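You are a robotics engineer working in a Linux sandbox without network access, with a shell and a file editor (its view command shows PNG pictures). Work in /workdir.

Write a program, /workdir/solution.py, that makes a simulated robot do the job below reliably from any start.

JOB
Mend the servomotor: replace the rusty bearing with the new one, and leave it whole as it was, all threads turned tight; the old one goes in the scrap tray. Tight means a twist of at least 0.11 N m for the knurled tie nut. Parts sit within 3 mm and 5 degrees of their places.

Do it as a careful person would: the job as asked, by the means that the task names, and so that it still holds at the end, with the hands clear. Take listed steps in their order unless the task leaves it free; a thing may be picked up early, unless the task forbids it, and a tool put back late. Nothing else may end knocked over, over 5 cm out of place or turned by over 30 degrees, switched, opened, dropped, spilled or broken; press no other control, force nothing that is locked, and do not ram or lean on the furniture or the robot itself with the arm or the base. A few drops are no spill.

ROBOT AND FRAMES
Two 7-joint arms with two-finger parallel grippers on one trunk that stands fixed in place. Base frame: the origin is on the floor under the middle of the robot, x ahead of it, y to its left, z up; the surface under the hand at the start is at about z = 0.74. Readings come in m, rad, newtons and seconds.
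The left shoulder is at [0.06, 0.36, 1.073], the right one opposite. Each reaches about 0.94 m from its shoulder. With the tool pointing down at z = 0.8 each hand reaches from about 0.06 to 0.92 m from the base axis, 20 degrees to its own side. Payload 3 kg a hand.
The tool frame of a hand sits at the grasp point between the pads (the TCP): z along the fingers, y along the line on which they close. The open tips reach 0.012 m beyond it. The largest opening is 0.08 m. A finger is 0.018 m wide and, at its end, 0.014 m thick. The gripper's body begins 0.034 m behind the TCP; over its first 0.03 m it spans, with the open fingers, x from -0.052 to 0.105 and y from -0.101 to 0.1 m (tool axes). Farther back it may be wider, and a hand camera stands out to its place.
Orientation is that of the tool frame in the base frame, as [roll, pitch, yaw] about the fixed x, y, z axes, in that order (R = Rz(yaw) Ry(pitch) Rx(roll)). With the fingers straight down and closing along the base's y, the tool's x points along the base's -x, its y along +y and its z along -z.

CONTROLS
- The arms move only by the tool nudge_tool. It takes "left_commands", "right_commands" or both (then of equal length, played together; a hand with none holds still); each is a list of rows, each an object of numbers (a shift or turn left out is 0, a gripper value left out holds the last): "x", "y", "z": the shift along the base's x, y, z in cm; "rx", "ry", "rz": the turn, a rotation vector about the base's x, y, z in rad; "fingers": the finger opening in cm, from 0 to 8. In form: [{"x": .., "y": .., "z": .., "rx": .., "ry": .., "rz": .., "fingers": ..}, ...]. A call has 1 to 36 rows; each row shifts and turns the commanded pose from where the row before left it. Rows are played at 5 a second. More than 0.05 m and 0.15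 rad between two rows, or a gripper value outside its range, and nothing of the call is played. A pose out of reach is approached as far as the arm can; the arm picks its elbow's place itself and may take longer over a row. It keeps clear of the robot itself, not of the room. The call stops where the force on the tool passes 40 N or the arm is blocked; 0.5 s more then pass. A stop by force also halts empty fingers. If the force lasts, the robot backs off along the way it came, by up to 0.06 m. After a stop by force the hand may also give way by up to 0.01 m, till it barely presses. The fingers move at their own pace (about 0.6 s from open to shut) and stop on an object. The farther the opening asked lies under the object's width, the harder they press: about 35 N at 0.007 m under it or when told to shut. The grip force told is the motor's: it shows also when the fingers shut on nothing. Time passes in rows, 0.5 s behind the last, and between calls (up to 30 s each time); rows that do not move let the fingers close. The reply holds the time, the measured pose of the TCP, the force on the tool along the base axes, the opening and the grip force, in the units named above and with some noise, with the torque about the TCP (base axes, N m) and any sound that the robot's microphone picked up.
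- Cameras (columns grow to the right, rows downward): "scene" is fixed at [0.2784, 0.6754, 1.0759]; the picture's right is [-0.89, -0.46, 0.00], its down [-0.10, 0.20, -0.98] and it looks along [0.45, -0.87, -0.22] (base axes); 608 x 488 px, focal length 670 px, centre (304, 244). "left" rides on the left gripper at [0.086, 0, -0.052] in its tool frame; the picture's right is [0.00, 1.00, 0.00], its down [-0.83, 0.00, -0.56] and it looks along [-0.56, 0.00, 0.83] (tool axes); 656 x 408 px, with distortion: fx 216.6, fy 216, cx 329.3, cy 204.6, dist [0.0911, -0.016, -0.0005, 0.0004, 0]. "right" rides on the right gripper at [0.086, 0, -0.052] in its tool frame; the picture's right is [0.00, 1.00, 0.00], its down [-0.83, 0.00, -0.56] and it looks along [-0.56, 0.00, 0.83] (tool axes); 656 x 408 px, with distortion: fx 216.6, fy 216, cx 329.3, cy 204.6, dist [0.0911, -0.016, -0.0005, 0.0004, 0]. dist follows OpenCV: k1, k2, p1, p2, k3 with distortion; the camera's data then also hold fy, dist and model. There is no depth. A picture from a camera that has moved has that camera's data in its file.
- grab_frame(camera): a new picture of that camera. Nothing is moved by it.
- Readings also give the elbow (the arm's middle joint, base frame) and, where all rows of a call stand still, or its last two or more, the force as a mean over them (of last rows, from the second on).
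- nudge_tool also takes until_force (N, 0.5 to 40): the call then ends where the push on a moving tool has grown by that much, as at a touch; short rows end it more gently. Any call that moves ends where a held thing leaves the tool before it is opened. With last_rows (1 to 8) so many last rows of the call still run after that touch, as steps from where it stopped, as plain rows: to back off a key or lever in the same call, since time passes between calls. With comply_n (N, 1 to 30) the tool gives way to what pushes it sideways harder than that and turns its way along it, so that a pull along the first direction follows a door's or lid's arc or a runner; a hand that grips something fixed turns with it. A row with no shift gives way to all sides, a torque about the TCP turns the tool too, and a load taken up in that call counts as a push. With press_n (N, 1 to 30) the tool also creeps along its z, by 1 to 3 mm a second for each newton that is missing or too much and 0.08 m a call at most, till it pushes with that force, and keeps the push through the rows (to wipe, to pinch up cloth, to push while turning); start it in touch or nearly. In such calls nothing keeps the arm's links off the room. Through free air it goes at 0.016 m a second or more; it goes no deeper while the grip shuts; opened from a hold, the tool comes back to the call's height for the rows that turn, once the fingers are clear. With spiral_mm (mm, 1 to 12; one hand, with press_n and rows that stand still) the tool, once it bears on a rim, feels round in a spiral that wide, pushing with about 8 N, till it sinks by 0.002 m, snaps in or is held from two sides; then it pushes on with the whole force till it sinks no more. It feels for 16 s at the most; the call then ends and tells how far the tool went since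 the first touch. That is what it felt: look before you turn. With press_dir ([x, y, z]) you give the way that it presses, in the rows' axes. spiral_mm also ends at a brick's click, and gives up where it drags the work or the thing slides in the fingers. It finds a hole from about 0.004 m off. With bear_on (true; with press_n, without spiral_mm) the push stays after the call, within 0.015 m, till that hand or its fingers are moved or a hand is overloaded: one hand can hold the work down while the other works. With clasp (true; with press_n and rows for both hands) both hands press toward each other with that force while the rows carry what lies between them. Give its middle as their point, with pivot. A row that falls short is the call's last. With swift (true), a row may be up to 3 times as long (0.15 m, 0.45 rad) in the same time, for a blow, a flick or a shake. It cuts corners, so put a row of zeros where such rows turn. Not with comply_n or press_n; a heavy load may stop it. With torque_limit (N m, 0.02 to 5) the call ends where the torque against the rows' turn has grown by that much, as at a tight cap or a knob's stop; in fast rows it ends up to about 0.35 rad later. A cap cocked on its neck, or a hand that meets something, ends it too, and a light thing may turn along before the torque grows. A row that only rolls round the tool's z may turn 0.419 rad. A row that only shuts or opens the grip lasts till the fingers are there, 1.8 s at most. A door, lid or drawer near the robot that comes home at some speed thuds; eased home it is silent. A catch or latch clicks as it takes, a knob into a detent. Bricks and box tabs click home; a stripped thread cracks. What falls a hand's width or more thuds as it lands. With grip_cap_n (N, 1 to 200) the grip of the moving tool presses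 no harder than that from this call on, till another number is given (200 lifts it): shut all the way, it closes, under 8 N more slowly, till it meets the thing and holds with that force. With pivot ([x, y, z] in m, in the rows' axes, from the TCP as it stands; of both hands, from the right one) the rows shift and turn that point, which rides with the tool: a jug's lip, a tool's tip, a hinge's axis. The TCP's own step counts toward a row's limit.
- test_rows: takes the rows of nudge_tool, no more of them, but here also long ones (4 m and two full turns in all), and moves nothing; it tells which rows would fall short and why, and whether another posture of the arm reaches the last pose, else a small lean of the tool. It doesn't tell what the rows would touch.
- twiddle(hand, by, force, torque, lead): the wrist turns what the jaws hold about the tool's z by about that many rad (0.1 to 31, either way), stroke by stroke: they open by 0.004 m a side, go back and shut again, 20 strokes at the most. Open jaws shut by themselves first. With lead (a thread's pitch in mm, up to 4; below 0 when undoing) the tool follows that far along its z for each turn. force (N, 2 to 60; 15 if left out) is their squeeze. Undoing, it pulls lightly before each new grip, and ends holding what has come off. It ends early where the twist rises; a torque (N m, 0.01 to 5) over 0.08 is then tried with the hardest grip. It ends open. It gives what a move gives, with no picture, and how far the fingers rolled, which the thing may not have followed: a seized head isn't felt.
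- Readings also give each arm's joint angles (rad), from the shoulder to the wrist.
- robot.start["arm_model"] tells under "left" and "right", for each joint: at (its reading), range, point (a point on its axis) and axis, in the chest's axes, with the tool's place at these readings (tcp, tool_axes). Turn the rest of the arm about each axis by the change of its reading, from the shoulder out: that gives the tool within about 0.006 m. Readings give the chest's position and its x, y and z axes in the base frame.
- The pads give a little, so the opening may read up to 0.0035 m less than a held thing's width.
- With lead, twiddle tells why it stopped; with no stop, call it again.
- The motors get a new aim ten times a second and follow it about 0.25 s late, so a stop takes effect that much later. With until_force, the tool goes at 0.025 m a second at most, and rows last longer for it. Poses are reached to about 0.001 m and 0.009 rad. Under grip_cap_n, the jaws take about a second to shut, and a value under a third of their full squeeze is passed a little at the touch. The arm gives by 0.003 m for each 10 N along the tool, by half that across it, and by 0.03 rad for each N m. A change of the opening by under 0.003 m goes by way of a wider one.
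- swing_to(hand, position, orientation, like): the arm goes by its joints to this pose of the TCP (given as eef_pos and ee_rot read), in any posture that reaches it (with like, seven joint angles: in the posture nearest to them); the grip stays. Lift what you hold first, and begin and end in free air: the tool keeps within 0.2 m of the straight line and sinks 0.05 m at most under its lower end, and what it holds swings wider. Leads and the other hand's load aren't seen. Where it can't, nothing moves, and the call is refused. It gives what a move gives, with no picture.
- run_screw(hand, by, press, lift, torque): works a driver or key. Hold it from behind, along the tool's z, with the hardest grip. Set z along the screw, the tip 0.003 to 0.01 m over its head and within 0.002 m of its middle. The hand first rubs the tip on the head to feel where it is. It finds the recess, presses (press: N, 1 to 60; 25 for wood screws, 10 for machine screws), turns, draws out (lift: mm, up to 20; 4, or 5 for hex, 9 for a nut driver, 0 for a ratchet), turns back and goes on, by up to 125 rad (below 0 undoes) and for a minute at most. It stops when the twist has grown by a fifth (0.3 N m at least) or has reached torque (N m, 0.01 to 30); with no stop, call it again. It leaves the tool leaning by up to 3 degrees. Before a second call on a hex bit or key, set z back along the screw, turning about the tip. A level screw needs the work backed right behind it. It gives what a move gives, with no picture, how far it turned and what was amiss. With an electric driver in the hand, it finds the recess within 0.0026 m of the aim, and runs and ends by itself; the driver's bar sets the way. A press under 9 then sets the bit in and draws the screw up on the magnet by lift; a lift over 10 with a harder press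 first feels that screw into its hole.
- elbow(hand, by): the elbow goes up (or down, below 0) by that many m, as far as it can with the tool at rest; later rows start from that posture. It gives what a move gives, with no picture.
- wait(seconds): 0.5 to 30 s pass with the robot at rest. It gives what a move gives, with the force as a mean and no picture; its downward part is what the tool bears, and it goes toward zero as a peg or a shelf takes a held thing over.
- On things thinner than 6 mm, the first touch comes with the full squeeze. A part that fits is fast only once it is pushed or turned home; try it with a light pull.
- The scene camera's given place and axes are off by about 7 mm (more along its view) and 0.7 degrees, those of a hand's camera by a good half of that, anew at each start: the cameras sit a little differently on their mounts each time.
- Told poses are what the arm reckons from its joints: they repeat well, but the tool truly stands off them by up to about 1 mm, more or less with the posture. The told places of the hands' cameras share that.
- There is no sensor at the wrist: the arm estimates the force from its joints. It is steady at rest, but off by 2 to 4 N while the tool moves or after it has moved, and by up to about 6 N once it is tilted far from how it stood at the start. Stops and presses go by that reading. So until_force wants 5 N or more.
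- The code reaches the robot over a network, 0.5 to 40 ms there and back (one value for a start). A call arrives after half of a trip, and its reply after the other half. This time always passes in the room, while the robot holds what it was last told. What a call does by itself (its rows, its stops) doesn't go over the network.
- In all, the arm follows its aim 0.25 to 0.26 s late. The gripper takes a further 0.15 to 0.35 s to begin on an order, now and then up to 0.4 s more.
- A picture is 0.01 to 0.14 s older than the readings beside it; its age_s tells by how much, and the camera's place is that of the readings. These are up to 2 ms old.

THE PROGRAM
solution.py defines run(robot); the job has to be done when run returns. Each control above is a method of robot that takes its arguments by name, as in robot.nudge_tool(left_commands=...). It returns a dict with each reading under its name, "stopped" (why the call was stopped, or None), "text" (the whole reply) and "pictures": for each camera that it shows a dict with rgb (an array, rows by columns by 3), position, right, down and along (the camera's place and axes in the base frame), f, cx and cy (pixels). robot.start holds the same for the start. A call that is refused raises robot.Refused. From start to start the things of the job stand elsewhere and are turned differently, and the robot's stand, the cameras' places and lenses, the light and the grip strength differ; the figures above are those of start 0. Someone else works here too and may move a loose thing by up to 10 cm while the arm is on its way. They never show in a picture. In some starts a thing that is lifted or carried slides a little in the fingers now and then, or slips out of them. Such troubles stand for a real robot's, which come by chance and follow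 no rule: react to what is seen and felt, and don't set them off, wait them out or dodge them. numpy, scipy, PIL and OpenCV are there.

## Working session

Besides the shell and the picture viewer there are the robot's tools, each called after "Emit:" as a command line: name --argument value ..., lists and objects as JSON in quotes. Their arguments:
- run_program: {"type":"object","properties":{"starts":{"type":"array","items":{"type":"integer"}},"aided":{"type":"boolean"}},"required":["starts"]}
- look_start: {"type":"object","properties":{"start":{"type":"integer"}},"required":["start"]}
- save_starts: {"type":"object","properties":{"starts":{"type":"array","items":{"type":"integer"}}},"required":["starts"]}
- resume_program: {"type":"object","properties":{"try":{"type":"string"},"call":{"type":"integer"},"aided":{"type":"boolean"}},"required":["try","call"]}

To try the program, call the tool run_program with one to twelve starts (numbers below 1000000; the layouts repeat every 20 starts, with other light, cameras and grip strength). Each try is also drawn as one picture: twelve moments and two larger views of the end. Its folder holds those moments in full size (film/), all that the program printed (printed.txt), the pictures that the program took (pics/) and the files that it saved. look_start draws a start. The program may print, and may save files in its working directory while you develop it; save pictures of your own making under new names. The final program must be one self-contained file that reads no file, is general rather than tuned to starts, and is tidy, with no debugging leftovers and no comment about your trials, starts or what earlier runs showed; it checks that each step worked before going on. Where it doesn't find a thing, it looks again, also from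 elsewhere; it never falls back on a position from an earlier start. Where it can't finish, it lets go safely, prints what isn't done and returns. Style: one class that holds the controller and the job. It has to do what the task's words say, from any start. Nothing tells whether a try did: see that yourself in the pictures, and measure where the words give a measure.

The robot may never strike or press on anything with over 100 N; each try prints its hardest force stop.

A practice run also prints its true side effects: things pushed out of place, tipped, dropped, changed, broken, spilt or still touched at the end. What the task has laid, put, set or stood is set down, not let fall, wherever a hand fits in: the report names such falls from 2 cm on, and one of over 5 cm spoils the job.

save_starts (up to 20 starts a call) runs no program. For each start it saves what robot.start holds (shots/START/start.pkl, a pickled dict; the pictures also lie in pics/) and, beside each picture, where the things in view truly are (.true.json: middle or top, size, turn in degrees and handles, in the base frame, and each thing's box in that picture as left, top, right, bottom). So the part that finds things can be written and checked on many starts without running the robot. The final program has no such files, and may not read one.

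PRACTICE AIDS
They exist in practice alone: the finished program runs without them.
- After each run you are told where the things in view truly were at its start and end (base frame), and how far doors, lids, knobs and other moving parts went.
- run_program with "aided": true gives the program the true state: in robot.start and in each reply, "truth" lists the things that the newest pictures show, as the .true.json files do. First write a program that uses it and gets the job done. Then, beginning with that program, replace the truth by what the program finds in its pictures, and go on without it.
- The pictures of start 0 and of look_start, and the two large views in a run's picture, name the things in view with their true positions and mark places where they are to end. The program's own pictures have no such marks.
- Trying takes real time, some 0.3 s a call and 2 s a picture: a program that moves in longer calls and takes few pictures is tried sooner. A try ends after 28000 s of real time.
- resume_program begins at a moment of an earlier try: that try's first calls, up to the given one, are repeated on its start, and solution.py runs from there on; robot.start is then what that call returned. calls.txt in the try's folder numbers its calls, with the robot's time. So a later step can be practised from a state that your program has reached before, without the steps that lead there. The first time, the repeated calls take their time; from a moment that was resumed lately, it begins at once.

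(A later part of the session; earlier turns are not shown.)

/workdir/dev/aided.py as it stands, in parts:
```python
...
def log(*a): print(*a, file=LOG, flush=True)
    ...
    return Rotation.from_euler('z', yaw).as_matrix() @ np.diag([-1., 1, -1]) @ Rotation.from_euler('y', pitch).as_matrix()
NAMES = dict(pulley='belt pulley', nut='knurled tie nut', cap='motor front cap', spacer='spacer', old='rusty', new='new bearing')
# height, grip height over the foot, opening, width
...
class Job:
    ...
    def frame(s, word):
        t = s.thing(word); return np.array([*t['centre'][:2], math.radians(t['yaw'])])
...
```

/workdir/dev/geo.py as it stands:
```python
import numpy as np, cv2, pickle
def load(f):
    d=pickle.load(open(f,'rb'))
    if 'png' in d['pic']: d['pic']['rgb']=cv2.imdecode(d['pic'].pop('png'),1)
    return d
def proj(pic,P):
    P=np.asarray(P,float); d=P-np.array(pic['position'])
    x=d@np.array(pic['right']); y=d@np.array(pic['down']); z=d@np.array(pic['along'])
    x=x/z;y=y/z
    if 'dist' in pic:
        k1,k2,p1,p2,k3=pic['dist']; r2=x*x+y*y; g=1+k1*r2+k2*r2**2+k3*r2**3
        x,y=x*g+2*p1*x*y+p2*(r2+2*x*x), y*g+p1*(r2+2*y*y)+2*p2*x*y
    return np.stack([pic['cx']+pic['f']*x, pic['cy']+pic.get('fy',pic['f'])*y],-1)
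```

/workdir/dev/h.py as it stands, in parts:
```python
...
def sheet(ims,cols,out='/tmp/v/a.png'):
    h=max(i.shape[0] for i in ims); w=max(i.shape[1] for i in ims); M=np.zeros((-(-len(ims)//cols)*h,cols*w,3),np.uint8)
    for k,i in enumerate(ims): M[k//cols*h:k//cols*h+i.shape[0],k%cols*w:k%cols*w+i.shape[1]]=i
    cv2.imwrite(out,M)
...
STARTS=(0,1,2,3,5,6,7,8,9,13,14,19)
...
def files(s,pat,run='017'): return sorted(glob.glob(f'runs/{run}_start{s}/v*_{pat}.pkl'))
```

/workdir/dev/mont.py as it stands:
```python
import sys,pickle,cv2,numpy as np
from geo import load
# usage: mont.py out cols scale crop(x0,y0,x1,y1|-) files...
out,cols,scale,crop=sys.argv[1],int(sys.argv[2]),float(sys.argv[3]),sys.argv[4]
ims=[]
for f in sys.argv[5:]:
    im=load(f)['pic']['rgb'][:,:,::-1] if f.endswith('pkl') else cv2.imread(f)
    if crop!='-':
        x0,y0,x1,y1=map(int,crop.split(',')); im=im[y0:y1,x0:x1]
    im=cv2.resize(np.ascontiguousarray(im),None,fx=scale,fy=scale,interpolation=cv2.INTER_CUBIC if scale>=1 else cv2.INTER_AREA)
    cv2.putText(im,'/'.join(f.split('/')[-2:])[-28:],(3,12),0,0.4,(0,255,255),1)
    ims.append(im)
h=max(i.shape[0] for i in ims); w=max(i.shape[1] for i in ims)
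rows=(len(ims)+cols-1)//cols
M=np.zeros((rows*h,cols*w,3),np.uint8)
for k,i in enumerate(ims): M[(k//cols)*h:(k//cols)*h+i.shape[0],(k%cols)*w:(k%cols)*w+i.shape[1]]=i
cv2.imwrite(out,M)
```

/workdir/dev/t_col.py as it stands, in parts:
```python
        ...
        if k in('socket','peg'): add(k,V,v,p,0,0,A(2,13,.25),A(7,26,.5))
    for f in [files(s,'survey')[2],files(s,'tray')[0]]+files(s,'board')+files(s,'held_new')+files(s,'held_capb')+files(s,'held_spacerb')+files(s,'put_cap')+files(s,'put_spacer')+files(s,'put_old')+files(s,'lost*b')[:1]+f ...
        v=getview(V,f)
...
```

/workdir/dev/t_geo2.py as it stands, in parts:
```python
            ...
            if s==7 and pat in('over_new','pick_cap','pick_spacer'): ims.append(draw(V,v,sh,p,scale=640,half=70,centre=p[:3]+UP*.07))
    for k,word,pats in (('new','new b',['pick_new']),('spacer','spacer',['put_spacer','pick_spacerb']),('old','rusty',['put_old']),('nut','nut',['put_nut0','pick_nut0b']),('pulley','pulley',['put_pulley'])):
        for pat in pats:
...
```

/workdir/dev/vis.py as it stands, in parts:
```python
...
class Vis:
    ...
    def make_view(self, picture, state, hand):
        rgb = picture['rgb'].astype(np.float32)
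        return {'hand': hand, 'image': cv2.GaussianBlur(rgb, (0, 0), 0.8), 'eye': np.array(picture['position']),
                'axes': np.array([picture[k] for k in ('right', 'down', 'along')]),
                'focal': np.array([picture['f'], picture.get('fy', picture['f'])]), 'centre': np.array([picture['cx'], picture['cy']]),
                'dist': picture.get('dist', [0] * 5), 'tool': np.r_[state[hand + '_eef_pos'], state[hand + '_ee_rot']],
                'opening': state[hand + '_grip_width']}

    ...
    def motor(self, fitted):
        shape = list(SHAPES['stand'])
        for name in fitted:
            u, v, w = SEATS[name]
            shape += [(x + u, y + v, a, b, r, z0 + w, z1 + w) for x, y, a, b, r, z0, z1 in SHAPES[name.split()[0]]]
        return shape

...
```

```bash
cd /workdir && python dev/mont.py /tmp/v/a.png 6 1.9 260,170,400,340 runs/017_start{2,6,13}/v{16,23,38,42,46,50}_*.pkl && python dev/mont.py /tmp/v/b.png 6 1.9 260,110,400,280 runs/017_start{2,6,13}/v{38,42,48,52,64,78}_*.pkl && python -c "
import cv2,numpy as np
cv2.imwrite('/tmp/v/a.png',np.vstack([cv2.imread('/tmp/v/a.png')[:646],cv2.imread('/tmp/v/b.png')[:646]]))"
```

```text
(no output)
```

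View /tmp/v/a.png

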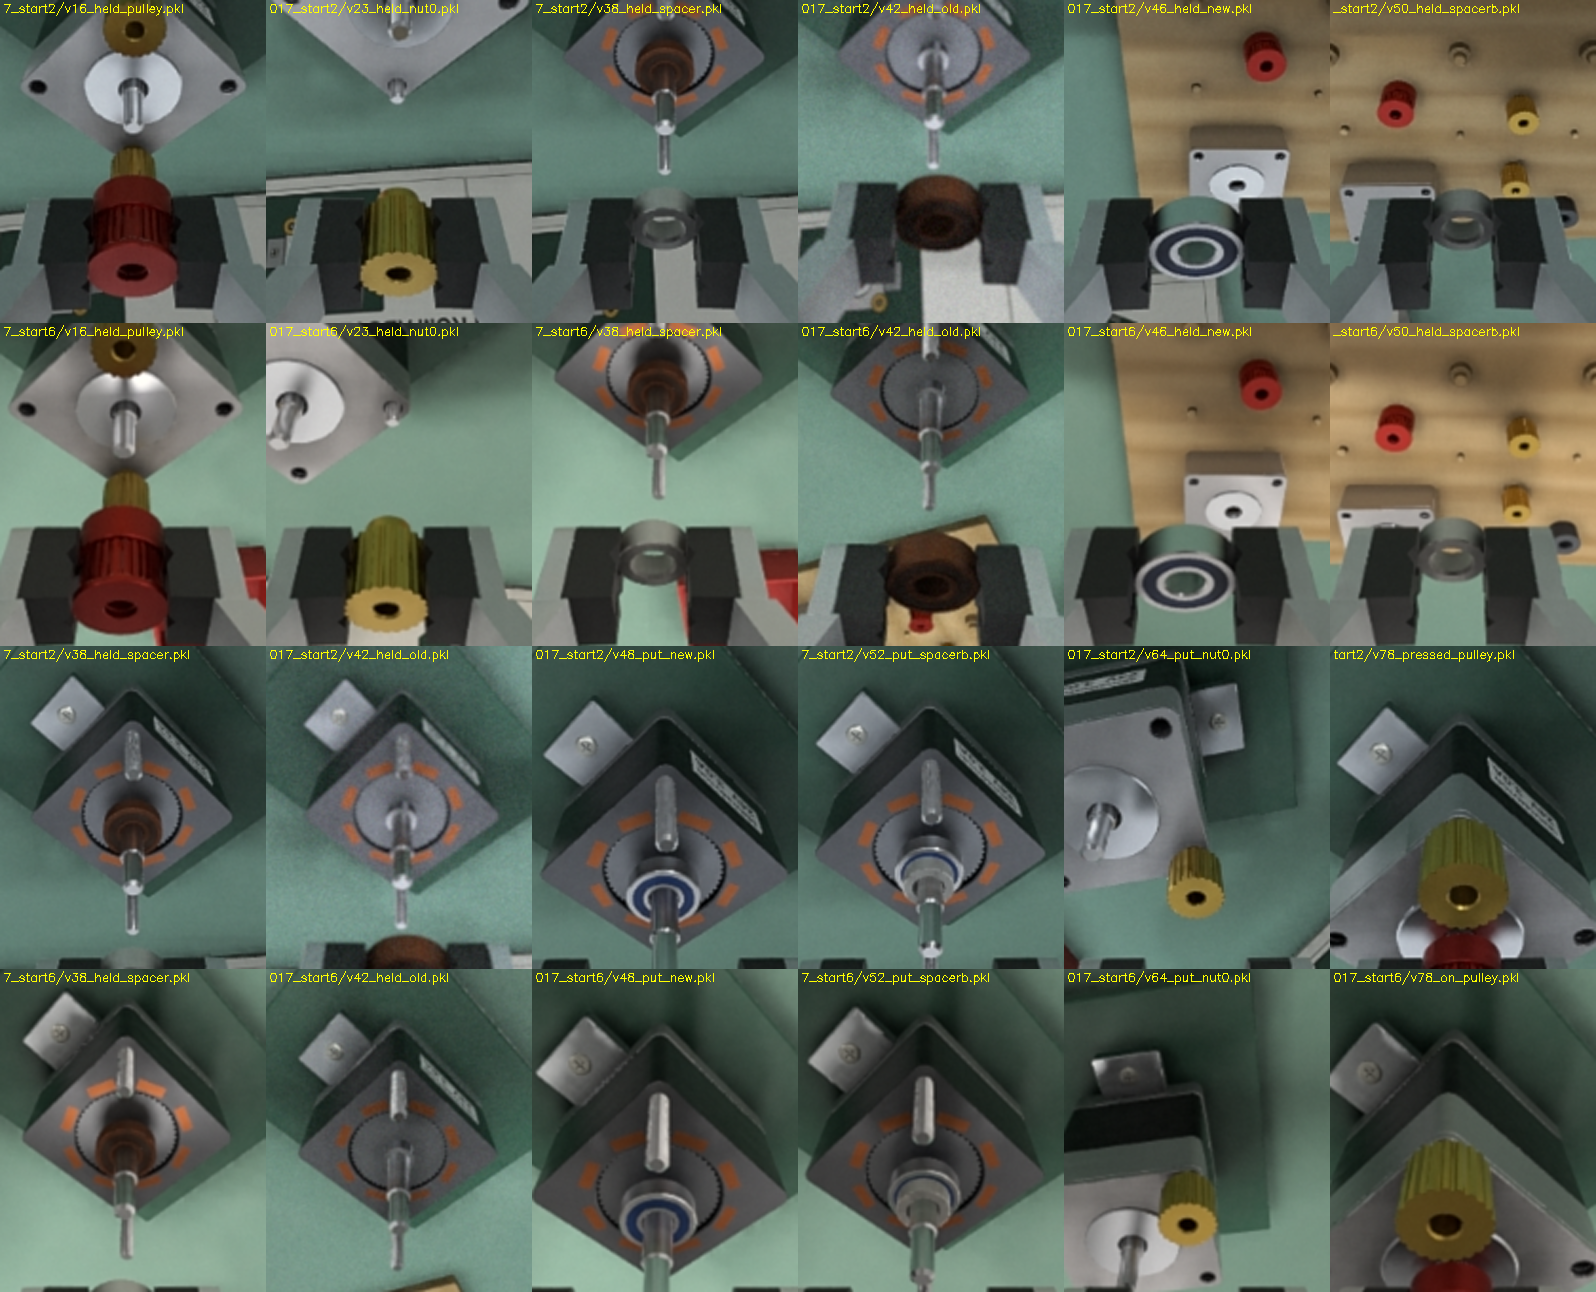

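```bash
cd /workdir && cat > dev/p1.py <<'E'
"""Replaces the rusty bearing of the servomotor, guided by the hand cameras and by touch.

Poses are 4 x 4 matrices in the base frame. Every thing is a list of upright rounded boxes in mm, given as
(x, y, half length, half width, corner radius, bottom, top); a box without height is a mark on a face.
The edges of these boxes are fitted to the pictures, and the same boxes tell where the fingers have room.
"""
import math

import cv2
import numpy as np
from scipy.spatial.transform import Rotation

MM = 0.001
UP = np.array([0.0, 0.0, 1.0])


def disc(radius, bottom, top=None, x=0.0, y=0.0):
    return x, y, radius, radius, radius, bottom, bottom if top is None else top


def placed(position, turn=(0.0, 0.0, 0.0)):
    pose = np.eye(4)
    pose[:3, :3], pose[:3, 3] = Rotation.from_euler('xyz', turn).as_matrix(), position
    return pose


def shifted(pose, shift):
    return placed(shift) @ pose


def to_world(pose, points):
    return points @ pose[:3, :3].T + pose[:3, 3]


def to_local(pose, points):
    return (points - pose[:3, 3]) @ pose[:3, :3]


def heading(pose):
    return math.atan2(-pose[0, 1], pose[1, 1])


def tilt(pose):
    return math.acos(np.clip(pose[2, 2], -1, 1))


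def wrap(angle, middle=0.0, period=2 * math.pi):
    return middle + (angle - middle + period / 2) % period - period / 2


def grid(radius, step, heights=(0.0,)):
    ticks = step * np.arange(-round(radius / step), round(radius / step) + 1)
    return np.array([(x, y, z) for x in ticks for y in ticks for z in heights if math.hypot(x, y) < 1.05 * radius])


STUDS = ((-23.5, 23.5), (23.5, -23.5))
NUT = [disc(8.4, -3.5, 9.5), disc(5, -9.5, -3.5), disc(2.4, 9.5), disc(2.4, -9.5)]
SHAPES = {
    'stand': [(0, 0, 70.5, 55.5, 0.5, 0, 14.5), (0, 0, 29, 29, 3, 14.5, 28.5), (0, 0, 28.8, 28.8, 3, 28.5, 62),
              disc(20, 62), disc(6, 62, 66), disc(4, 66, 87.5), disc(3.2, 87.5, 102), disc(2.3, 103),
              *(disc(2.5, 62, 90, x, y) for x, y in STUDS)],
    'board': [(0, 0, 110, 110, 0.5, 0, 9), disc(10, 9, 21, -70, 70), disc(4, 21, 21, -70, 70),
              *(disc(6, 9, 15, x, -60) for x in (-70, 0, 70)), *(disc(3.8, 15, 21, x, -60) for x in (-70, 0, 70)),
              *(disc(2.2, 9, 14, x, y) for x, y in ((70, -4), (0, 0), (-70, 0)))],
    'tray': [(0, 0, 52, 42, 0.5, 0, 4), *((x, 0, 1.5, 45, 0.2, 0, 24) for x in (-53.5, 53.5)),
             *((0, y, 55, 1.5, 0.2, 0, 24) for y in (-43.5, 43.5))],
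    'pulley': [disc(10, -9, 9), disc(3.2, 9), disc(3.2, -9)],
    'first nut': NUT,
    'second nut': NUT,
    'cap': [(0, 0, 29, 29, 3, -10, 10), disc(16.6, 10, 11.5), disc(5.2, 11.5),
            *(disc(2.6, z, z, x, y) for x in (-23.5, 23.5) for y in (-23.5, 23.5) for z in (-10, 10))],
    'spacer': [disc(8, -3, 3), disc(4.2, 3), disc(4.2, -3)],
    'rusty bearing': [disc(11, -3.5, 3.5), disc(4.1, 3.5), disc(4.1, -3.5)],
    'new bearing': [disc(11, -3.5, 3.5), *(disc(r, z) for r in (4.1, 6.2, 9) for z in (-3.5, 3.5))],
}
FURNITURE = ('stand', 'board', 'tray')
NUTS = ('first nut', 'second nut')

# The middle of each part on the whole motor, in mm in the frame of the stand.
SEATS = {'rusty bearing': (0, 0, 69.5), 'new bearing': (0, 0, 69.5), 'spacer': (0, 0, 76), 'cap': (0, 0, 72),
         'first nut': (*STUDS[0], 91.5), 'second nut': (*STUDS[1], 91.5), 'pulley': (0, 0, 97)}

# Colours as the logarithms of red over green, blue over green and brightness, relative to the green mat.
WOOD, STEEL, BRASS = (0.39, -0.21, -0.1), (0.25, 0.08, 0.0), (0.42, -0.58, -0.1)
COLOURS = {'stand': STEEL, 'board': WOOD, 'tray': (1.13, 0.06, -0.4), 'pulley': (1.3, 0.0, -0.5),
           'first nut': BRASS, 'second nut': BRASS, 'cap': STEEL, 'spacer': STEEL,
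           'rusty bearing': (0.6, -0.1, -1.0), 'new bearing': (0.1, 0.3, -0.2)}


class MotorRepair:
    def __init__(self, robot):
        self.robot, self.state, self.hand = robot, robot.start, 'left'
        self.table = 0.74
        self.mount = {'left': np.zeros(6), 'right': np.zeros(6)}
        self.mat = {}
        self.poses = {}
        self.fitted = {'rusty bearing', 'spacer', 'cap', 'pulley', *NUTS}
        self.held, self.grasp = None, np.eye(4)

    # ---- Readings and the model of the work place

    def read(self, key):
        return self.state[f'{self.hand}_{key}']

    def tool(self):
        return placed(self.read('eef_pos'), self.read('ee_rot'))

    def seat(self, name):
        return self.poses['stand'] @ placed(np.array(SEATS[name]) * MM)

    def where(self, name):
        if name == self.held:
            return self.tool() @ self.grasp
        return self.seat(name) if name in self.fitted else self.poses[name]

    def shape(self, name):
        """The boxes of a thing; those of the stand include the parts that are on the motor."""
        boxes = list(SHAPES[name])
        for part in sorted(self.fitted) if name == 'stand' else ():
            u, v, w = SEATS[part]
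            boxes += [(x + u, y + v, a, b, r, bottom + w, top + w) for x, y, a, b, r, bottom, top in SHAPES[part]]
        return boxes

    def things(self, *without):
        """Shape and pose of all that is known to stand on the table."""
        return [(self.shape(name), pose) for name, pose in self.poses.items() if name not in without]

    @staticmethod
    def extent(name):
        """Radius of a part, and the height of its middle over its foot."""
        return SHAPES[name][0][2] * MM, -min(box[5] for box in SHAPES[name]) * MM

    @staticmethod
    def clearance(points, things):
        """The distance from each point to the nearest box, below zero inside of one."""
        nearest = np.full(points.shape[:-1], 1.0)
        for boxes, pose in things:
            u, v, w = np.moveaxis(to_local(pose, points) / MM, -1, 0)
            for x, y, a, b, r, bottom, top in boxes:
                if top > bottom:
                    du, dv = abs(u - x) - a + r, abs(v - y) - b + r
                    side = np.hypot(du.clip(0), dv.clip(0)) + np.maximum(du, dv).clip(None, 0) - r
                    over = np.maximum(bottom - w, w - top)
                    gap = np.hypot(side.clip(0), over.clip(0)) + np.maximum(side, over).clip(None, 0)
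                    nearest = np.minimum(nearest, gap * MM)
        return nearest

    def floor(self, position):
        """The height of the broad face that a thing at this place lies on."""
        heights = [self.table]
        for name in FURNITURE:
            if name in self.poses:
                u, v, _ = to_local(self.poses[name], position) / MM
                heights += [self.table + top * MM for x, y, a, b, _, _, top in self.shape(name)
                            if min(a, b) > 25 and abs(u - x) < a and abs(v - y) < b]
        return max(heights)

    # ---- Pictures

    def make_view(self, picture):
        image = cv2.GaussianBlur(picture['rgb'].astype(np.float32), (0, 0), 0.8)
        red, green, blue = np.moveaxis(np.log(image + 8), -1, 0)
        colour = np.dstack([red - green, blue - green, np.log(image.mean(2) + 8)])
        if self.hand not in self.mat:
            greenish = (colour[..., 0] < -0.08) & (colour[..., 1] < 0.05)
            self.mat[self.hand] = np.median(colour[greenish | ~greenish.any()], 0)
        half = self.read('grip_width') / 2 / MM
        fingers = [(0, side * (half + b - 1), a, b, 0, bottom, top) for side in (-1, 1)
                   for a, b, bottom, top in ((10, 9, -12, 13), (13, 15, -45, -8))]
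        blockers = [(fingers, self.tool())] + ([(SHAPES[self.held], self.where(self.held))] if self.held else [])
        return {'hand': self.hand, 'image': image, 'colour': colour - self.mat[self.hand], 'blockers': blockers,
                'eye': np.array(picture['position']), 'axes': np.array([picture[k] for k in ('right', 'down', 'along')]),
                'focal': np.array([picture['f'], picture.get('fy', picture['f'])]),
                'centre': np.array([picture['cx'], picture['cy']]), 'dist': picture.get('dist', [0.0] * 5)}

    def camera(self, view, mount=None):
        """Place and axes of the camera, corrected by the way it sits on its mount."""
        mount = self.mount[view['hand']] if mount is None else mount
        return view['eye'] + mount[:3] @ view['axes'], Rotation.from_rotvec(-mount[3:]).as_matrix() @ view['axes']

    def project(self, view, points, mount=None):
        eye, axes = self.camera(view, mount)
        ray = (points - eye) @ axes.T
        depth = np.maximum(ray[..., 2], MM)
        x, y = np.clip(ray[..., 0] / depth, -1.8, 1.8), np.clip(ray[..., 1] / depth, -1.2, 1.2)
        k1, k2, p1, p2, k3 = view['dist']
        r2 = x * x + y * y
        gain = 1 + r2 * (k1 + r2 * (k2 + r2 * k3))
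        bent = np.stack([x * gain + 2 * p1 * x * y + p2 * (r2 + 2 * x * x),
                         y * gain + 2 * p2 * x * y + p1 * (r2 + 2 * y * y)], -1)
        return view['centre'] + view['focal'] * bent

    def visible(self, view, points, things):
        """Which points lie in the picture and are hidden neither by these things nor by the hand."""
        pixels = self.project(view, points)
        seen = np.all((pixels > 3) & (pixels < np.array(view['image'].shape[1::-1]) - 4), 1)
        angle = np.arange(24) * math.pi / 12
        sides = np.c_[np.cos(angle), np.sin(angle)]
        normals = np.r_[np.c_[sides, 0 * angle], [UP, -UP]]
        eye = self.camera(view)[0]
        for boxes, pose in [*things, *view['blockers']]:
            start, end = to_local(pose, points) / MM, to_local(pose, eye) / MM
            height, rate = start @ normals.T, (end - start) @ normals.T + 1e-9
            for x, y, a, b, r, bottom, top in boxes:
                if top > bottom:
                    limit = np.r_[sides @ (x, y) + abs(sides) @ (a - r, b - r) + r, top, -bottom] - 0.2
                    crossing = (limit - height) / rate
                    seen &= np.where(rate < 0, crossing, 0).max(1) >= np.where(rate > 0, crossing, 1).min(1)
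        return seen

    def outline(self, view, boxes, pose, others):
        """Visible points on the edges of a shape: in its own frame, in the picture, and the edges' normals there."""
        eye = to_local(pose, self.camera(view)[0]) / MM
        points, tangents = [], []
        for x, y, a, b, r, bottom, top in boxes:
            if a == r:
                angle = np.linspace(0, 2 * math.pi, int(12 + 3 * r), endpoint=False)
                rim, along = r * np.c_[np.cos(angle), np.sin(angle)], np.c_[-np.sin(angle), np.cos(angle)]
            else:
                u, v = (np.linspace(r + 1 - half, half - r - 1, int(half / 2))[:, None] for half in (a, b))
                rim = np.concatenate([np.r_[u * (1, 0) + (0, s * b), v * (0, 1) + (s * a, 0)] for s in (-1, 1)])
                along = np.tile(np.repeat(np.eye(2), (len(u), len(v)), 0), (2, 1))
            for z in sorted({bottom, top}):
                points.append(np.c_[rim + (x, y), np.full(len(rim), z)])
                tangents.append(np.c_[along, np.zeros(len(rim))])
            distance = math.hypot(eye[0] - x, eye[1] - y)
            if a == r and top - bottom > 3 and distance > 1.5 * r:
                z = np.arange(bottom + 1, top, 2.0)[:, None]
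                for side in (-1, 1):
                    angle = math.atan2(eye[1] - y, eye[0] - x) + side * math.acos(r / distance)
                    points.append(z * UP + (x + r * math.cos(angle), y + r * math.sin(angle), 0))
                    tangents.append(0 * z + UP)
        points, tangents = np.concatenate(points) * MM, np.concatenate(tangents)
        seen = self.visible(view, to_world(pose, points), [(boxes, pose), *others])
        points, tangents = points[seen], tangents[seen]
        pixels = self.project(view, to_world(pose, points))
        step = self.project(view, to_world(pose, points + 1e-4 * tangents)) - pixels
        return points, pixels, step[:, ::-1] * (1, -1) / (np.linalg.norm(step, axis=1, keepdims=True) + 1e-12)

    @staticmethod
    def nearest_edges(view, pixels, normals, reach):
        """For each pixel, the best edge within reach along its normal, and how distinct it is."""
        steps = np.arange(-reach - 1, reach + 1.01, 0.5)
        line = (pixels[:, None] + normals[:, None] * steps[:, None]).astype(np.float32)
        aside = (normals[:, None, ::-1] * (1, -1)).astype(np.float32)
        profile = np.mean([cv2.remap(view['image'], line + k * aside, None, cv2.INTER_LINEAR,
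                                     borderMode=cv2.BORDER_REPLICATE) for k in (-1, 0, 1)], 0)
        slope = np.linalg.norm(profile[:, 2:] - profile[:, :-2], axis=2) / (profile.mean((1, 2))[:, None] + 30)
        before, peak, after = slope[:, :-2], slope[:, 1:-1], slope[:, 2:]
        merit = np.sqrt(peak) * (peak > before) * (peak >= after) * np.exp(-(steps[2:-2] / reach) ** 2)
        best = np.arange(len(pixels)), merit.argmax(1)
        fraction = np.clip((after - before)[best] / ((2 * peak - before - after)[best] + 1e-6), -1, 1)
        shift = steps[2:-2][best[1]] + 0.25 * fraction
        return pixels + normals * shift[:, None], (merit[best] > 0) * np.clip((peak[best] - 0.025) / 0.08, 0, 1)

    def fit(self, views, boxes, start, spread, others=(), axes=np.eye(3), reaches=(4, 3, 2, 2)):
        """Draws a shape onto the edges in the pictures. Returns its pose and the share of its edges that were met.

        spread tells how far it is expected to shift along and turn about the axes; six more numbers free the
        mount of the camera in the same way.
        """
        hand, mount = views[0]['hand'], self.mount[views[0]['hand']]
        spread = np.r_[spread, np.zeros(12 - len(spread))]
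        free = (np.eye(12) * spread)[spread > 0]

        def moved(amount):
            change, pose = amount @ free, start.copy()
            pose[:3, 3] += axes @ change[:3]
            pose[:3, :3] = Rotation.from_rotvec(axes @ change[3:6]).as_matrix() @ start[:3, :3]
            return pose, mount + change[6:]

        def misses(amount):
            pose, new_mount = moved(amount)
            return np.concatenate([np.sum((self.project(view, to_world(pose, points), new_mount) - edges) * normals, 1)
                                   for view, points, normals, edges, _ in matches])

        amount = np.zeros(len(free))
        for reach in reaches:
            matches = []
            for view in views:
                points, pixels, normals = self.outline(view, boxes, moved(amount)[0], others)
                if len(points) > 8:
                    matches.append((view, points, normals, *self.nearest_edges(view, pixels, normals, reach)))
            if not matches:
                return start, 0.0
            strength, miss = np.concatenate([match[4] for match in matches]), misses(amount)
            slopes = np.array([(misses(amount + 1e-3 * e) - miss) / 1e-3 for e in np.eye(len(free))]).T
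            for _ in range(6):
                weighted = slopes.T * strength / (1 + (4 * miss / reach) ** 2) ** 2
                step = -np.linalg.solve(weighted @ slopes + np.eye(len(free)), weighted @ miss + amount)
                amount, miss = amount + step, miss + slopes @ step
            self.mount[hand] = moved(amount)[1]
        return moved(amount)[0], np.sum(strength * np.exp(-(miss / 0.9) ** 2)) / (len(miss) + 10 * len(views))

    @staticmethod
    def edge_maps(view):
        """How strong an edge each pixel lies on, for eight directions."""
        if 'edges' not in view:
            image = cv2.GaussianBlur(view['image'], (0, 0), 0.7)
            level = cv2.blur(image.mean(2), (7, 7)) + 30
            dx, dy = (cv2.Sobel(image, cv2.CV_32F, *order, scale=0.125) for order in ((1, 0), (0, 1)))
            slopes = [np.linalg.norm(dx * math.cos(angle) + dy * math.sin(angle), axis=2) / level
                      for angle in np.arange(8) * math.pi / 8]
            edges = [1 - 0.06 / (0.06 + (slopes[i] - slopes[i - 4]).clip(0)) for i in range(8)]
            view['edges'] = np.array([cv2.GaussianBlur(e, (0, 0), 0.6) - 0.7 * cv2.blur(e, (11, 11)) for e in edges])
        return view['edges']

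    def scan(self, view, boxes, pose, shifts, others=()):
        """Tries a shape at each of the shifts. Returns the pose that lies best on edges, and its score."""
        maps = self.edge_maps(view)
        points, _, normals = self.outline(view, boxes, pose, others)
        keep = slice(None, None, 1 + len(points) // 200)
        pixels = self.project(view, to_world(pose, points[keep]) + shifts[:, None])
        pixels = np.clip(np.rint(pixels), 0, np.array(maps.shape[:0:-1]) - 1).astype(int)
        direction = np.rint(np.arctan2(normals[keep, 1], normals[keep, 0]) * 8 / math.pi).astype(int) % 8
        score = maps[direction, pixels[..., 1], pixels[..., 0]].sum(1) / (len(direction) + 10)
        return shifted(pose, shifts[score.argmax()]), score.max()

    def likeness(self, view, name, points):
        """From 0 where the picture shows mat or wood at these points to 1 where it shows the thing's colour."""
        pixels = self.project(view, points).astype(np.float32)
        colour = cv2.remap(view['colour'].astype(np.float32), pixels, None, cv2.INTER_LINEAR)
        grounds = [(0, 0, 0)] if name == 'board' else [(0, 0, 0), WOOD]
        own, *others = (np.linalg.norm((colour - c) * (1, 1, 0.15), axis=-1) for c in [COLOURS[name], *grounds])
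        return 1 / (1 + (own / (np.min(others, 0) + 1e-6)) ** 2)

    def patches(self, view, name, radius, height, count):
        """Points at this height where the picture shows a patch of the thing's colour and size, the best first."""
        step, eye = radius / 5, self.camera(view)[0]
        reach = min(0.7, 35 * radius)
        x, y = np.meshgrid(np.arange(max(0.25, eye[0] - reach), min(0.92, eye[0] + reach), step),
                           np.arange(max(-0.6, eye[1] - reach), min(0.65, eye[1] + reach), step))
        points = np.dstack([x, y, 0 * x + height])
        alike = self.likeness(view, name, points)
        contrast = cv2.GaussianBlur(alike, (0, 0), 3) - cv2.GaussianBlur(alike, (0, 0), 7)
        peaks = (contrast == cv2.dilate(contrast, np.ones((9, 9)))) & (contrast > 0.03)
        points = points[peaks][np.argsort(-contrast[peaks])]
        return points[self.visible(view, points, [])][:count]

    def tinted(self, view, name, pose, others):
        """How well the inside of a part's outline has its colour."""
        points = self.outline(view, SHAPES[name][:1], pose, others)[0] * 0.75
        return self.likeness(view, name, to_world(pose, points)[None]).mean() if len(points) else 0.0

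    def spot_furniture(self, view, name):
        """The best match for the stand, the board or the tray anywhere in a picture."""
        radius, height, turns = {'stand': (0.035, 0.06, np.arange(0, 180, 6)), 'board': (0.11, 0.009, np.arange(0, 360, 4)),
                                 'tray': (0.05, 0.014, np.arange(0, 180, 6))}[name]
        boxes, trials = self.shape(name), []
        for x, y, _ in self.patches(view, name, radius, self.table + height, 3 if name == 'stand' else 2):
            trials += [self.scan(view, boxes, placed((x, y, self.table), (0, 0, turn)), grid(0.03, 0.0025))
                       for turn in np.radians(turns)]
        trials.sort(key=lambda trial: -trial[1])
        fits = [self.fit([view], boxes, pose, (0.005, 0.005, 0.003, 0, 0, 0.05)) for pose, _ in trials[:8]]
        return max(fits, key=lambda fit: fit[1], default=(None, 0.0))
E
cat > dev/g.py <<'E'
import sys,glob,pickle,time,os,types; sys.path.insert(0,'/workdir/dev')
import numpy as np, cv2, math
from geo import load
from h import sheet, files, STARTS
src=''.join(open(f'/workdir/dev/{p}.py').read() for p in ('p1','p2','p3') if os.path.exists(f'/workdir/dev/{p}.py'))
exec(compile(src,'core','exec'))
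np.set_printoptions(precision=2,suppress=True,linewidth=170)
WORD={'stand':'stand','board':'board','tray':'tray','pulley':'pulley','first nut':'nut','second nut':'nut','cap':'cap','spacer':'spacer','rusty bearing':'rusty','new bearing':'new bearing'}
def job(f):
    d=load(f); return MotorRepair(types.SimpleNamespace(start=d['read']))
def gv(J,f):
    d=load(f); J.state=d['read']; J.hand=d['hand']; v=J.make_view(d['pic']); v['truth']=d['truth']; v['rgb']=d['pic']['rgb']; v['file']=f; return v
def tp(v,name,near=None):
    c=[t for t in v['truth'] if WORD[name] in t['name']]
    if not c: return None
    t=min(c,key=lambda t:0 if near is None else np.linalg.norm(np.array(t['centre'][:2])-near[:2]))
    z=.74 if name in FURNITURE else t['foot_top_z'][0]+MotorRepair.extent(name)[1] if t['tilt']<10 else t['centre'][2]
    return placed([*t['centre'][:2],z],(0,0,math.radians(t['yaw'])))
def err(p,q,per=360): return np.r_[(p-q)[:3,3]*1000, wrap(math.degrees(heading(p)-heading(q)),0,per)]
def draw(J,v,boxes,pose,others=(),size=240,half=None):
    pts,px,n=J.outline(v,boxes,pose,others)
    if not len(px): px=J.project(v,pose[None,:3,3])
    c=(px.min(0)+px.max(0))/2; half=half or (np.ptp(px,axis=0).max()/2+10); k=size/(2*half)
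    M=np.array([[k,0,size/2-k*c[0]],[0,k,size/2-k*c[1]]])
    im=cv2.warpAffine(np.ascontiguousarray(v['rgb'][:,:,::-1]),M,(size,size),flags=cv2.INTER_CUBIC)
    for p in px@M[:,:2].T+M[:,2]: cv2.circle(im,tuple(int(x) for x in np.rint(p*16)),16,(0,255,255),-1,cv2.LINE_AA,4)
    return im
E
cat > dev/t_survey.py <<'E'
from g import *
for s in STARTS:
    f=files(s,'survey')[2]; J=job(f); v=gv(J,f); out=[]; t=time.time()
    for name,per in (('stand',180),('board',360),('tray',180)):
        p,q=J.spot_furniture(v,name); out.append(f'{name} {err(p,tp(v,name),per).round(0)} q={q:.2f}')
    print(s,*out,round(time.time()-t,1))
E
python dev/t_survey.py
```

```text
0 stand [-1.  1.  1.  0.] q=0.77 board [-4.  2.  1.  0.] q=0.70 tray [0. 1. 1. 0.] q=0.68 5.2
1 stand [ 6. -2. -3. -0.] q=0.71 board [ 6. -1. -5.  0.] q=0.71 tray [ 6.  0. -1. -0.] q=0.67 4.1
2 stand [ 1. -2. -0. -0.] q=0.70 board [ 2. -2. -4.  0.] q=0.66 tray [ 0. -3.  4.  0.] q=0.74 4.2
3 stand [ 2. -5.  0.  0.] q=0.77 board [ 1. -3.  6.  0.] q=0.70 tray [ 2. -4.  0.  0.] q=0.77 4.2
5 stand [-3.  2. -4. -0.] q=0.72 board [-3.  3.  0. -0.] q=0.64 tray [-5.  4. -2.  0.] q=0.58 4.0
6 stand [-2. -2.  3. -0.] q=0.70 board [ 2.  6. -1. -0.] q=0.51 tray [-1. -3.  3. -0.] q=0.63 4.0
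7 stand [-1. -3.  5. -0.] q=0.69 board [-2. -3.  5.  0.] q=0.69 tray [ 2. -8.  1. -0.] q=0.44 4.0
8 stand [ 0.  1.  3. -0.] q=0.72 board [ 1.  2.  3. -1.] q=0.65 tray [-0. -1.  2. -1.] q=0.62 4.1
9 stand [ 2. -3. -2. -1.] q=0.72 board [ 5. -5. -2. -0.] q=0.66 tray [-0. -4. -1. -1.] q=0.64 3.9
13 stand [-3. -1.  2. -0.] q=0.75 board [-2. -0.  2. -0.] q=0.71 tray [-1. -1.  3.  0.] q=0.65 3.9
14 stand [ 5. -4.  3.  0.] q=0.68 board [ 3. -3.  3. -0.] q=0.59 tray [ 6. -5.  3.  0.] q=0.56 4.2
19 stand [-4. -1. -0. -1.] q=0.64 board [-4. -2. -3. -1.] q=0.63 tray [-5. -4. -0. -1.] q=0.66 4.3
```

```bash
cd /workdir && cat > dev/t_survey2.py <<'E'
from g import *
import json
for s in range(20):
    st=pickle.load(open(f'shots/{s}/start.pkl','rb')); J=MotorRepair(types.SimpleNamespace(start=st)); T=[]
    for f in glob.glob(f'shots/{s}/pics/*.true.json'):
        d=json.load(open(f)); T+=[t for t in (d if isinstance(d,list) else d.get('things',d)) if 'centre' in t]
    out=[]
    for hand in ('left','right'):
        J.hand=hand; v=J.make_view(st['pictures'][hand]); v['truth']=T
        for name,per in (('stand',180),('board',360),('tray',180)):
            p,q=J.spot_furniture(v,name)
            if p is None: out.append(' none '); continue
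            e=err(p,tp(v,name),per); out.append(f"{q:.2f}{'+' if np.abs(e[:2]).max()<15 and abs(e[3])<4 else 'X'} ")
    print(s,*out)
E
python dev/t_survey2.py
```

```text
0 0.74+  0.67+  0.64+  0.63+  0.56+  0.57+ 
1 0.69+  0.64+  0.67+  0.76+  0.57+  0.64+ 
2 0.73+  0.65+  0.72+  0.66+  0.17X  0.53+ 
3 0.74+  0.65+  0.77+  0.76+  0.65+  0.62+ 
4 0.66+  0.57+  0.56+  0.77+  0.68+  0.70+ 
5 0.69+  0.62+  0.62+  0.23X  0.20X  0.54+ 
6 0.75+  0.66+  0.63+  0.71+  0.11X  0.56+ 
7 0.16X  0.61+  0.31X  0.75+  0.21X  0.60+ 
8 0.67+  0.64+  0.33X  0.74+  0.64+  0.63+ 
9 0.73+  0.55+  0.61+  0.74+  0.15X  0.64+ 
10 0.74+  0.64+  0.67+  0.15X  0.17X  0.45+ 
11 0.72+  0.66+  0.65+  0.79+  0.17X  0.66+ 
12 0.72+  0.60+  0.37X  0.77+  0.63+  0.68+ 
13 0.72+  0.67+  0.65+  0.70+  0.69+  0.66+ 
14 0.65+  0.52+  0.61+  0.75+  0.72+  0.65+ 
15 0.78+  0.62+  0.64+  0.68+  0.30X  0.59+ 
16 0.72+  0.63+  0.64+  0.60+  0.37X  0.52+ 
17 0.70+  0.49+  0.57+  0.55+  0.22X  0.63+ 
18 0.63+  0.43+  0.57+  0.78+  0.21X  0.62+ 
19 0.66+  0.58+  0.37X  0.28X  0.23X  0.73+ 
```

```bash
cd /workdir && python - <<'E'
import re
s=open('dev/p1.py').read()
a=s.index("    def floor(self, position):"); b=s.index("    # ---- Pictures")
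s=s[:a]+'''    def floor(self, points):
        """The height of the broad face that a thing lies on at each of these places."""
        heights = np.full(points.shape[:-1], self.table)
        for name in FURNITURE:
            u, v, _ = np.moveaxis(to_local(self.poses[name], points) / MM, -1, 0)
            for x, y, a, b, _, _, top in self.shape(name):
                if min(a, b) > 25:
                    heights = np.maximum(heights, self.table + top * MM * (abs(u - x) < a) * (abs(v - y) < b))
        return heights

'''+s[b:]
s=s.replace("'pulley': [disc(10, -9, 9), disc(3.2, 9), disc(3.2, -9)]","'pulley': [disc(10, -9, 9), disc(10, -3), disc(3.2, 9), disc(3.2, -9)]")
s+='''
    def calibrate(self, views, pose):
        """Finds the camera's offset on its mount together with the stand, from views of the motor from all round."""
        boxes, seen = self.shape('stand'), []
        for view in views:
            rough = self.scan(view, boxes, pose, grid(0.016, MM, (-0.006, -0.002, 0.002, 0.006)))[0]
            seen.append(self.fit([view], boxes, rough, (0.005, 0.005, 0.005, 0, 0, 0.05))[0])
        effects = np.concatenate([np.c_[np.eye(3)[:, :2], -view['axes'].T] for view in views])
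        solved = np.linalg.lstsq(effects, np.concatenate([p[:3, 3] - UP * self.table for p in seen]), rcond=None)[0]
        self.mount[self.hand] = self.mount[self.hand] + np.r_[solved[2:], 0, 0, 0]
        pose = placed((*solved[:2], self.table), (0, 0, heading(seen[0])))
        return self.fit(views, boxes, pose, (0.003, 0.003, 0, 0, 0, 0.03, *[0.004] * 3, *[0.01] * 3), reaches=(4, 3, 2, 2, 2))

    def grounded(self, view, point, height):
        """The place on the line of sight through a point that is this high over the face beneath it."""
        eye = self.camera(view)[0]
        levels = np.arange(min(0.1, eye[2] - self.table - 0.03), -MM, -0.5 * MM) + self.table
        line = eye + np.outer((eye[2] - levels - height) / (eye[2] - point[2]), point - eye)
        floors = self.floor(line)
        first = np.argmax(floors > levels - 0.25 * MM)
        return np.r_[line[first, :2], floors[first] + height]

    def postures(self, name):
        """The ways a part can lie: its turn, and the height of its middle."""
        radius, height = self.extent(name)
        if name == 'cap':
            return [((roll, 0, turn), height) for roll in (0, math.pi) for turn in np.radians(range(0, 90, 10))]
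        one_sided = name in ('pulley', *NUTS)
        standing = [((roll, 0, 0), height) for roll in (0, math.pi)[:1 + one_sided]]
        return standing + [((math.pi / 2, 0, turn), radius) for turn in np.radians(range(0, 180 + 180 * one_sided, 15))]

    def match(self, view, name, pose, spread):
        """Fits a thing near a pose. Returns the pose and how sure it is that the thing is there."""
        others = self.things(name)
        pose, quality = self.fit([view], self.shape(name), pose, spread, others)
        return pose, quality if name in FURNITURE else math.sqrt(quality * self.tinted(view, name, pose, others))

    def spot_part(self, view, name):
        """The matches for a loose part anywhere in a picture and in any posture, the best first."""
        radius, found = self.extent(name)[0], []
        others = self.things(name)
        for point in self.patches(view, name, radius, self.table + 0.012, 8):
            if self.clearance(self.grounded(view, point, 0.008), self.things(name, *FURNITURE)) < 0.002:
                continue
            trials = [(*self.scan(view, SHAPES[name], placed(self.grounded(view, point, height), turn), grid(0.009, MM)), height)
                      for turn, height in self.postures(name)]
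            fits = []
            for pose, _, height in sorted(trials, key=lambda trial: -trial[1])[:4]:
                pose[:3, 3] = self.grounded(view, pose[:3, 3], height)
                fits.append(self.match(view, name, pose, (0.002, 0.002, 0, 0, 0, 0.1)))
            found.append(max(fits, key=lambda fit: fit[1]))
        return sorted(found, key=lambda fit: -fit[1])
'''
open('dev/p1.py','w').write(s)
E
cat >> dev/g.py <<'E'
def calibrated(s,run='017'):
    f=f'/tmp/v/cal2_{run}_{s}.pkl'; J=job(files(s,'cal',run)[0])
    if not os.path.exists(f):
        for hand,rng in (('right',range(10,15)),('left',range(3,8))):
            gv(J,files(s,'tray' if hand=='right' else 'survey',run)[-1])
            views=[gv(J,files(s,'cal',run)[i-(5 if hand=='right' else 3)]) for i in rng]
            J.poses['stand'],q=J.calibrate(views,tp(views[0],'stand')); print('cal',s,hand,round(q,2),err(J.poses['stand'],tp(views[0],'stand')))
        v=gv(J,files(s,'board',run)[0]); J.poses['board']=J.fit([v],SHAPES['board'],tp(v,'board'),(.002,.002,0,0,0,.02))[0]
        J.poses['tray']=tp(gv(J,files(s,'tray',run)[0]),'tray')
        pickle.dump((J.mount,J.mat,J.poses),open(f,'wb'))
    J.mount,J.mat,J.poses=pickle.load(open(f,'rb')); return J
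PARTS_=('pulley','first nut','second nut','cap','spacer','rusty bearing','new bearing')
def replay(J,s,run='017'):
    """yields views with the world model kept from the truth"""
    last={}
    for f in files(s,'*',run)[15:]:
        d=load(f)
        if d['hand']=='scene': continue
        tag=f.split('/')[-1][4:-4]; J.state=d['read']; J.hand=d['hand']; tv={'truth':d['truth']}
        name={'pulley':'pulley','nut0':'first nut','nut1':'second nut','cap':'cap','spacer':'spacer','old':'rusty bearing','new':'new bearing'}.get(tag.split('_')[-1].rstrip('b'))
        kind=tag.split('_')[0]; J.held=None
        if name and kind in('held','over','stuck','on','pressed'):
            J.fitted.discard(name); J.poses.pop(name,None); p=tp(tv,name,J.tool()[:3,3])
            if p is not None: J.held=name; J.grasp=np.linalg.inv(J.tool())@p
        if name and kind in('put','turned','tight'):
            p=tp(tv,name,J.tool()[:3,3])
            if p is not None and p[2,3]<.79: J.poses[name]=p
            else: J.fitted.add(name); J.poses.pop(name,None)
        for n in PARTS_:
            p=tp(tv,n,J.poses[n][:3,3] if n in J.poses else None)
            if p is not None and n not in J.fitted and n!=J.held and p[2,3]<.79 and ('nut' not in n or n in J.poses and np.linalg.norm((p-J.poses[n])[:3,3])<.01): J.poses[n]=p
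        yield gv(J,f),kind,name
E
cat > dev/t_part.py <<'E'
from g import *
R={}; ims=[]; t=time.time(); n=0
for s in STARTS[int(sys.argv[1])::2]:
    J=calibrated(s)
    for v,kind,nm in replay(J,s):
        tag=v['file'].split('/')[-1][4:-4]
        if tag not in('put_spacer','put_old','held_new','held_spacerb','pick_spacerb','lost_spacerb','pick_nut0b','held_nut1b'): continue
        for name in PARTS_:
            if name=='second nut' and tag!='pick_nut0b': continue
            found=J.spot_part(v,name); n+=1
            there=name in J.poses and len(J.outline(v,SHAPES[name],J.poses[name],J.things(name))[0])>40
            good=[f for f in found if name in J.poses and np.linalg.norm((f[0]-J.poses[name])[:3,3])<.007]
            bad=[f for f in found if not(name in J.poses and np.linalg.norm((f[0]-J.poses[name])[:3,3])<.012)]
            r=R.setdefault(WORD[name],dict(t=[],f=[],miss=0,post=0,e=[]))
            if there:
                if good: r['t'].append(good[0][1]); r['post']+=tilt(good[0][0])>.3; r['e'].append((good[0][0]-J.poses[name])[:3,3]*1000)
                else: r['miss']+=1
                if not good or tilt(good[0][0])>.3 or good[0][1]<.45:
                    im=draw(J,v,SHAPES[name],good[0][0] if good else J.poses[name],J.things(name),size=130); cv2.putText(im,f'{s} {name[:6]} '+(f'{good[0][1]:.2f}' if good else 'miss'),(2,10),0,.35,(255,255,255),1); ims.append(im)
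            if bad:
                r['f'].append(bad[0][1])
                if bad[0][1]>.55: im=draw(J,v,SHAPES[name],bad[0][0],J.things(name),size=130); cv2.putText(im,f'{s} F {name[:6]} {bad[0][1]:.2f}',(2,10),0,.35,(0,0,255),1); ims.append(im)
for k,r in R.items(): print(k,len(r['t']),'true',np.percentile(r['t'],[0,10,50]),'miss',r['miss'],'posture',r['post'],'false',np.percentile(r['f'],[50,90,100]),'err',np.mean(r['e'],0),np.std(r['e'],0))
print((time.time()-t)/n,len(ims)); sheet(ims[:72],12,f'/tmp/v/p{sys.argv[1]}.png')
E
export OMP_NUM_THREADS=1; (python dev/t_part.py 0 > /tmp/v/o0.txt 2>&1 &  python dev/t_part.py 1 > /tmp/v/o1.txt 2>&1; wait); cat /tmp/v/o0.txt /tmp/v/o1.txt
```

```text
cal 0 right 0.62 [ 0.24 -0.08  0.   -0.58]
cal 0 left 0.71 [-0.92 -0.14  0.    0.39]
cal 2 right 0.68 [-0.33  0.87  0.   -0.83]
cal 2 left 0.69 [-0.27  0.78  0.   -0.41]
cal 5 right 0.69 [-0.45  0.34  0.    0.76]
cal 5 left 0.69 [0.19 0.67 0.   0.28]
cal 7 right 0.67 [0.91 0.52 0.   0.03]
cal 7 left 0.67 [-0.17  0.15  0.   -0.28]
cal 9 right 0.7 [-0.65 -0.57  0.   -0.1 ]
cal 9 left 0.68 [ 0.14 -0.88  0.   -0.44]
cal 14 right 0.72 [ 0.63 -1.28  0.    0.24]
cal 14 left 0.67 [ 0.58 -0.17  0.    0.23]
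pulley 22 true [0.64 0.76 0.83] miss 0 posture 6 false [0.3  0.55 0.71] err [ 0.29 -0.15  0.05] [0.97 0.55 0.21]
nut 22 true [0.7  0.71 0.75] miss 0 posture 0 false [0.56 0.79 0.87] err [ 0.14 -0.03  0.  ] [0.79 0.64 0.  ]
cap 6 true [0.71 0.72 0.76] miss 17 posture 6 false [0.4  0.49 0.59] err [-0.06 -0.51  0.  ] [0.76 0.88 0.  ]
spacer 19 true [0.74 0.79 0.81] miss 0 posture 0 false [0.58 0.73 0.87] err [ 0.21 -0.24  0.  ] [0.52 0.31 0.  ]
rusty 6 true [0.67 0.69 0.72] miss 1 posture 0 false [0.41 0.54 0.63] err [ 0.13 -0.11  0.  ] [0.66 0.73 0.  ]
Traceback (most recent call last):
  File "/workdir/dev/t_part.py", line 23, in <module>
    for k,r in R.items(): print(k,len(r['t']),'true',np.percentile(r['t'],[0,10,50]),'miss',r['miss'],'posture',r['post'],'false',np.percentile(r['f'],[50,90,100]),'err',np.mean(r['e'],0),np.std(r['e'],0))
                                                     ~~~~~~~~~~~~~^^^^^^^^^^^^^^^^^^
IndexError: index -1 is out of bounds for axis 0 with size 0
cal 1 right 0.71 [ 0.16  0.33  0.   -0.64]
cal 1 left 0.7 [ 0.08 -0.46  0.   -0.34]
cal 3 right 0.71 [-0.1  -0.99  0.    0.22]
cal 3 left 0.73 [ 0.72 -0.5   0.    0.14]
cal 6 right 0.7 [ 0.18  0.64  0.   -0.68]
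cal 6 left 0.7 [-0.12 -0.02  0.   -0.02]
cal 8 right 0.69 [ 0.66 -0.59  0.   -0.21]
cal 8 left 0.7 [-0.32 -0.02  0.   -0.11]
cal 13 right 0.71 [ 0.65  0.07  0.   -0.27]
cal 13 left 0.69 [ 0.19  0.78  0.   -0.16]
cal 19 right 0.71 [-1.04  0.75  0.   -0.24]
cal 19 left 0.69 [ 0.31  0.39  0.   -0.51]
pulley 25 true [0.75 0.76 0.84] miss 0 posture 5 false [0.3  0.62 0.71] err [0.31 0.05 0.  ] [0.58 0.44 0.  ]
nut 22 true [0.69 0.71 0.76] miss 2 posture 0 false [0.52 0.71 0.84] err [0.13 0.21 0.  ] [0.63 0.58 0.  ]
cap 8 true [0.72 0.74 0.79] miss 18 posture 8 false [0.42 0.51 0.65] err [-0.    0.03  0.  ] [0.56 0.58 0.  ]
spacer 19 true [0.75 0.78 0.8 ] miss 2 posture 0 false [0.58 0.7  0.73] err [0.09 0.07 0.  ] [0.3  0.38 0.  ]
rusty 6 true [0.71 0.71 0.73] miss 4 posture 0 false [0.44 0.67 0.79] err [-0.    0.24  0.  ] [0.73 0.69 0.  ]
Traceback (most recent call last):
  File "/workdir/dev/t_part.py", line 23, in <module>
    for k,r in R.items(): print(k,len(r['t']),'true',np.percentile(r['t'],[0,10,50]),'miss',r['miss'],'posture',r['post'],'false',np.percentile(r['f'],[50,90,100]),'err',np.mean(r['e'],0),np.std(r['e'],0))
                                                     ~~~~~~~~~~~~~^^^^^^^^^^^^^^^^^^
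IndexError: index -1 is out of bounds for axis 0 with size 0
```

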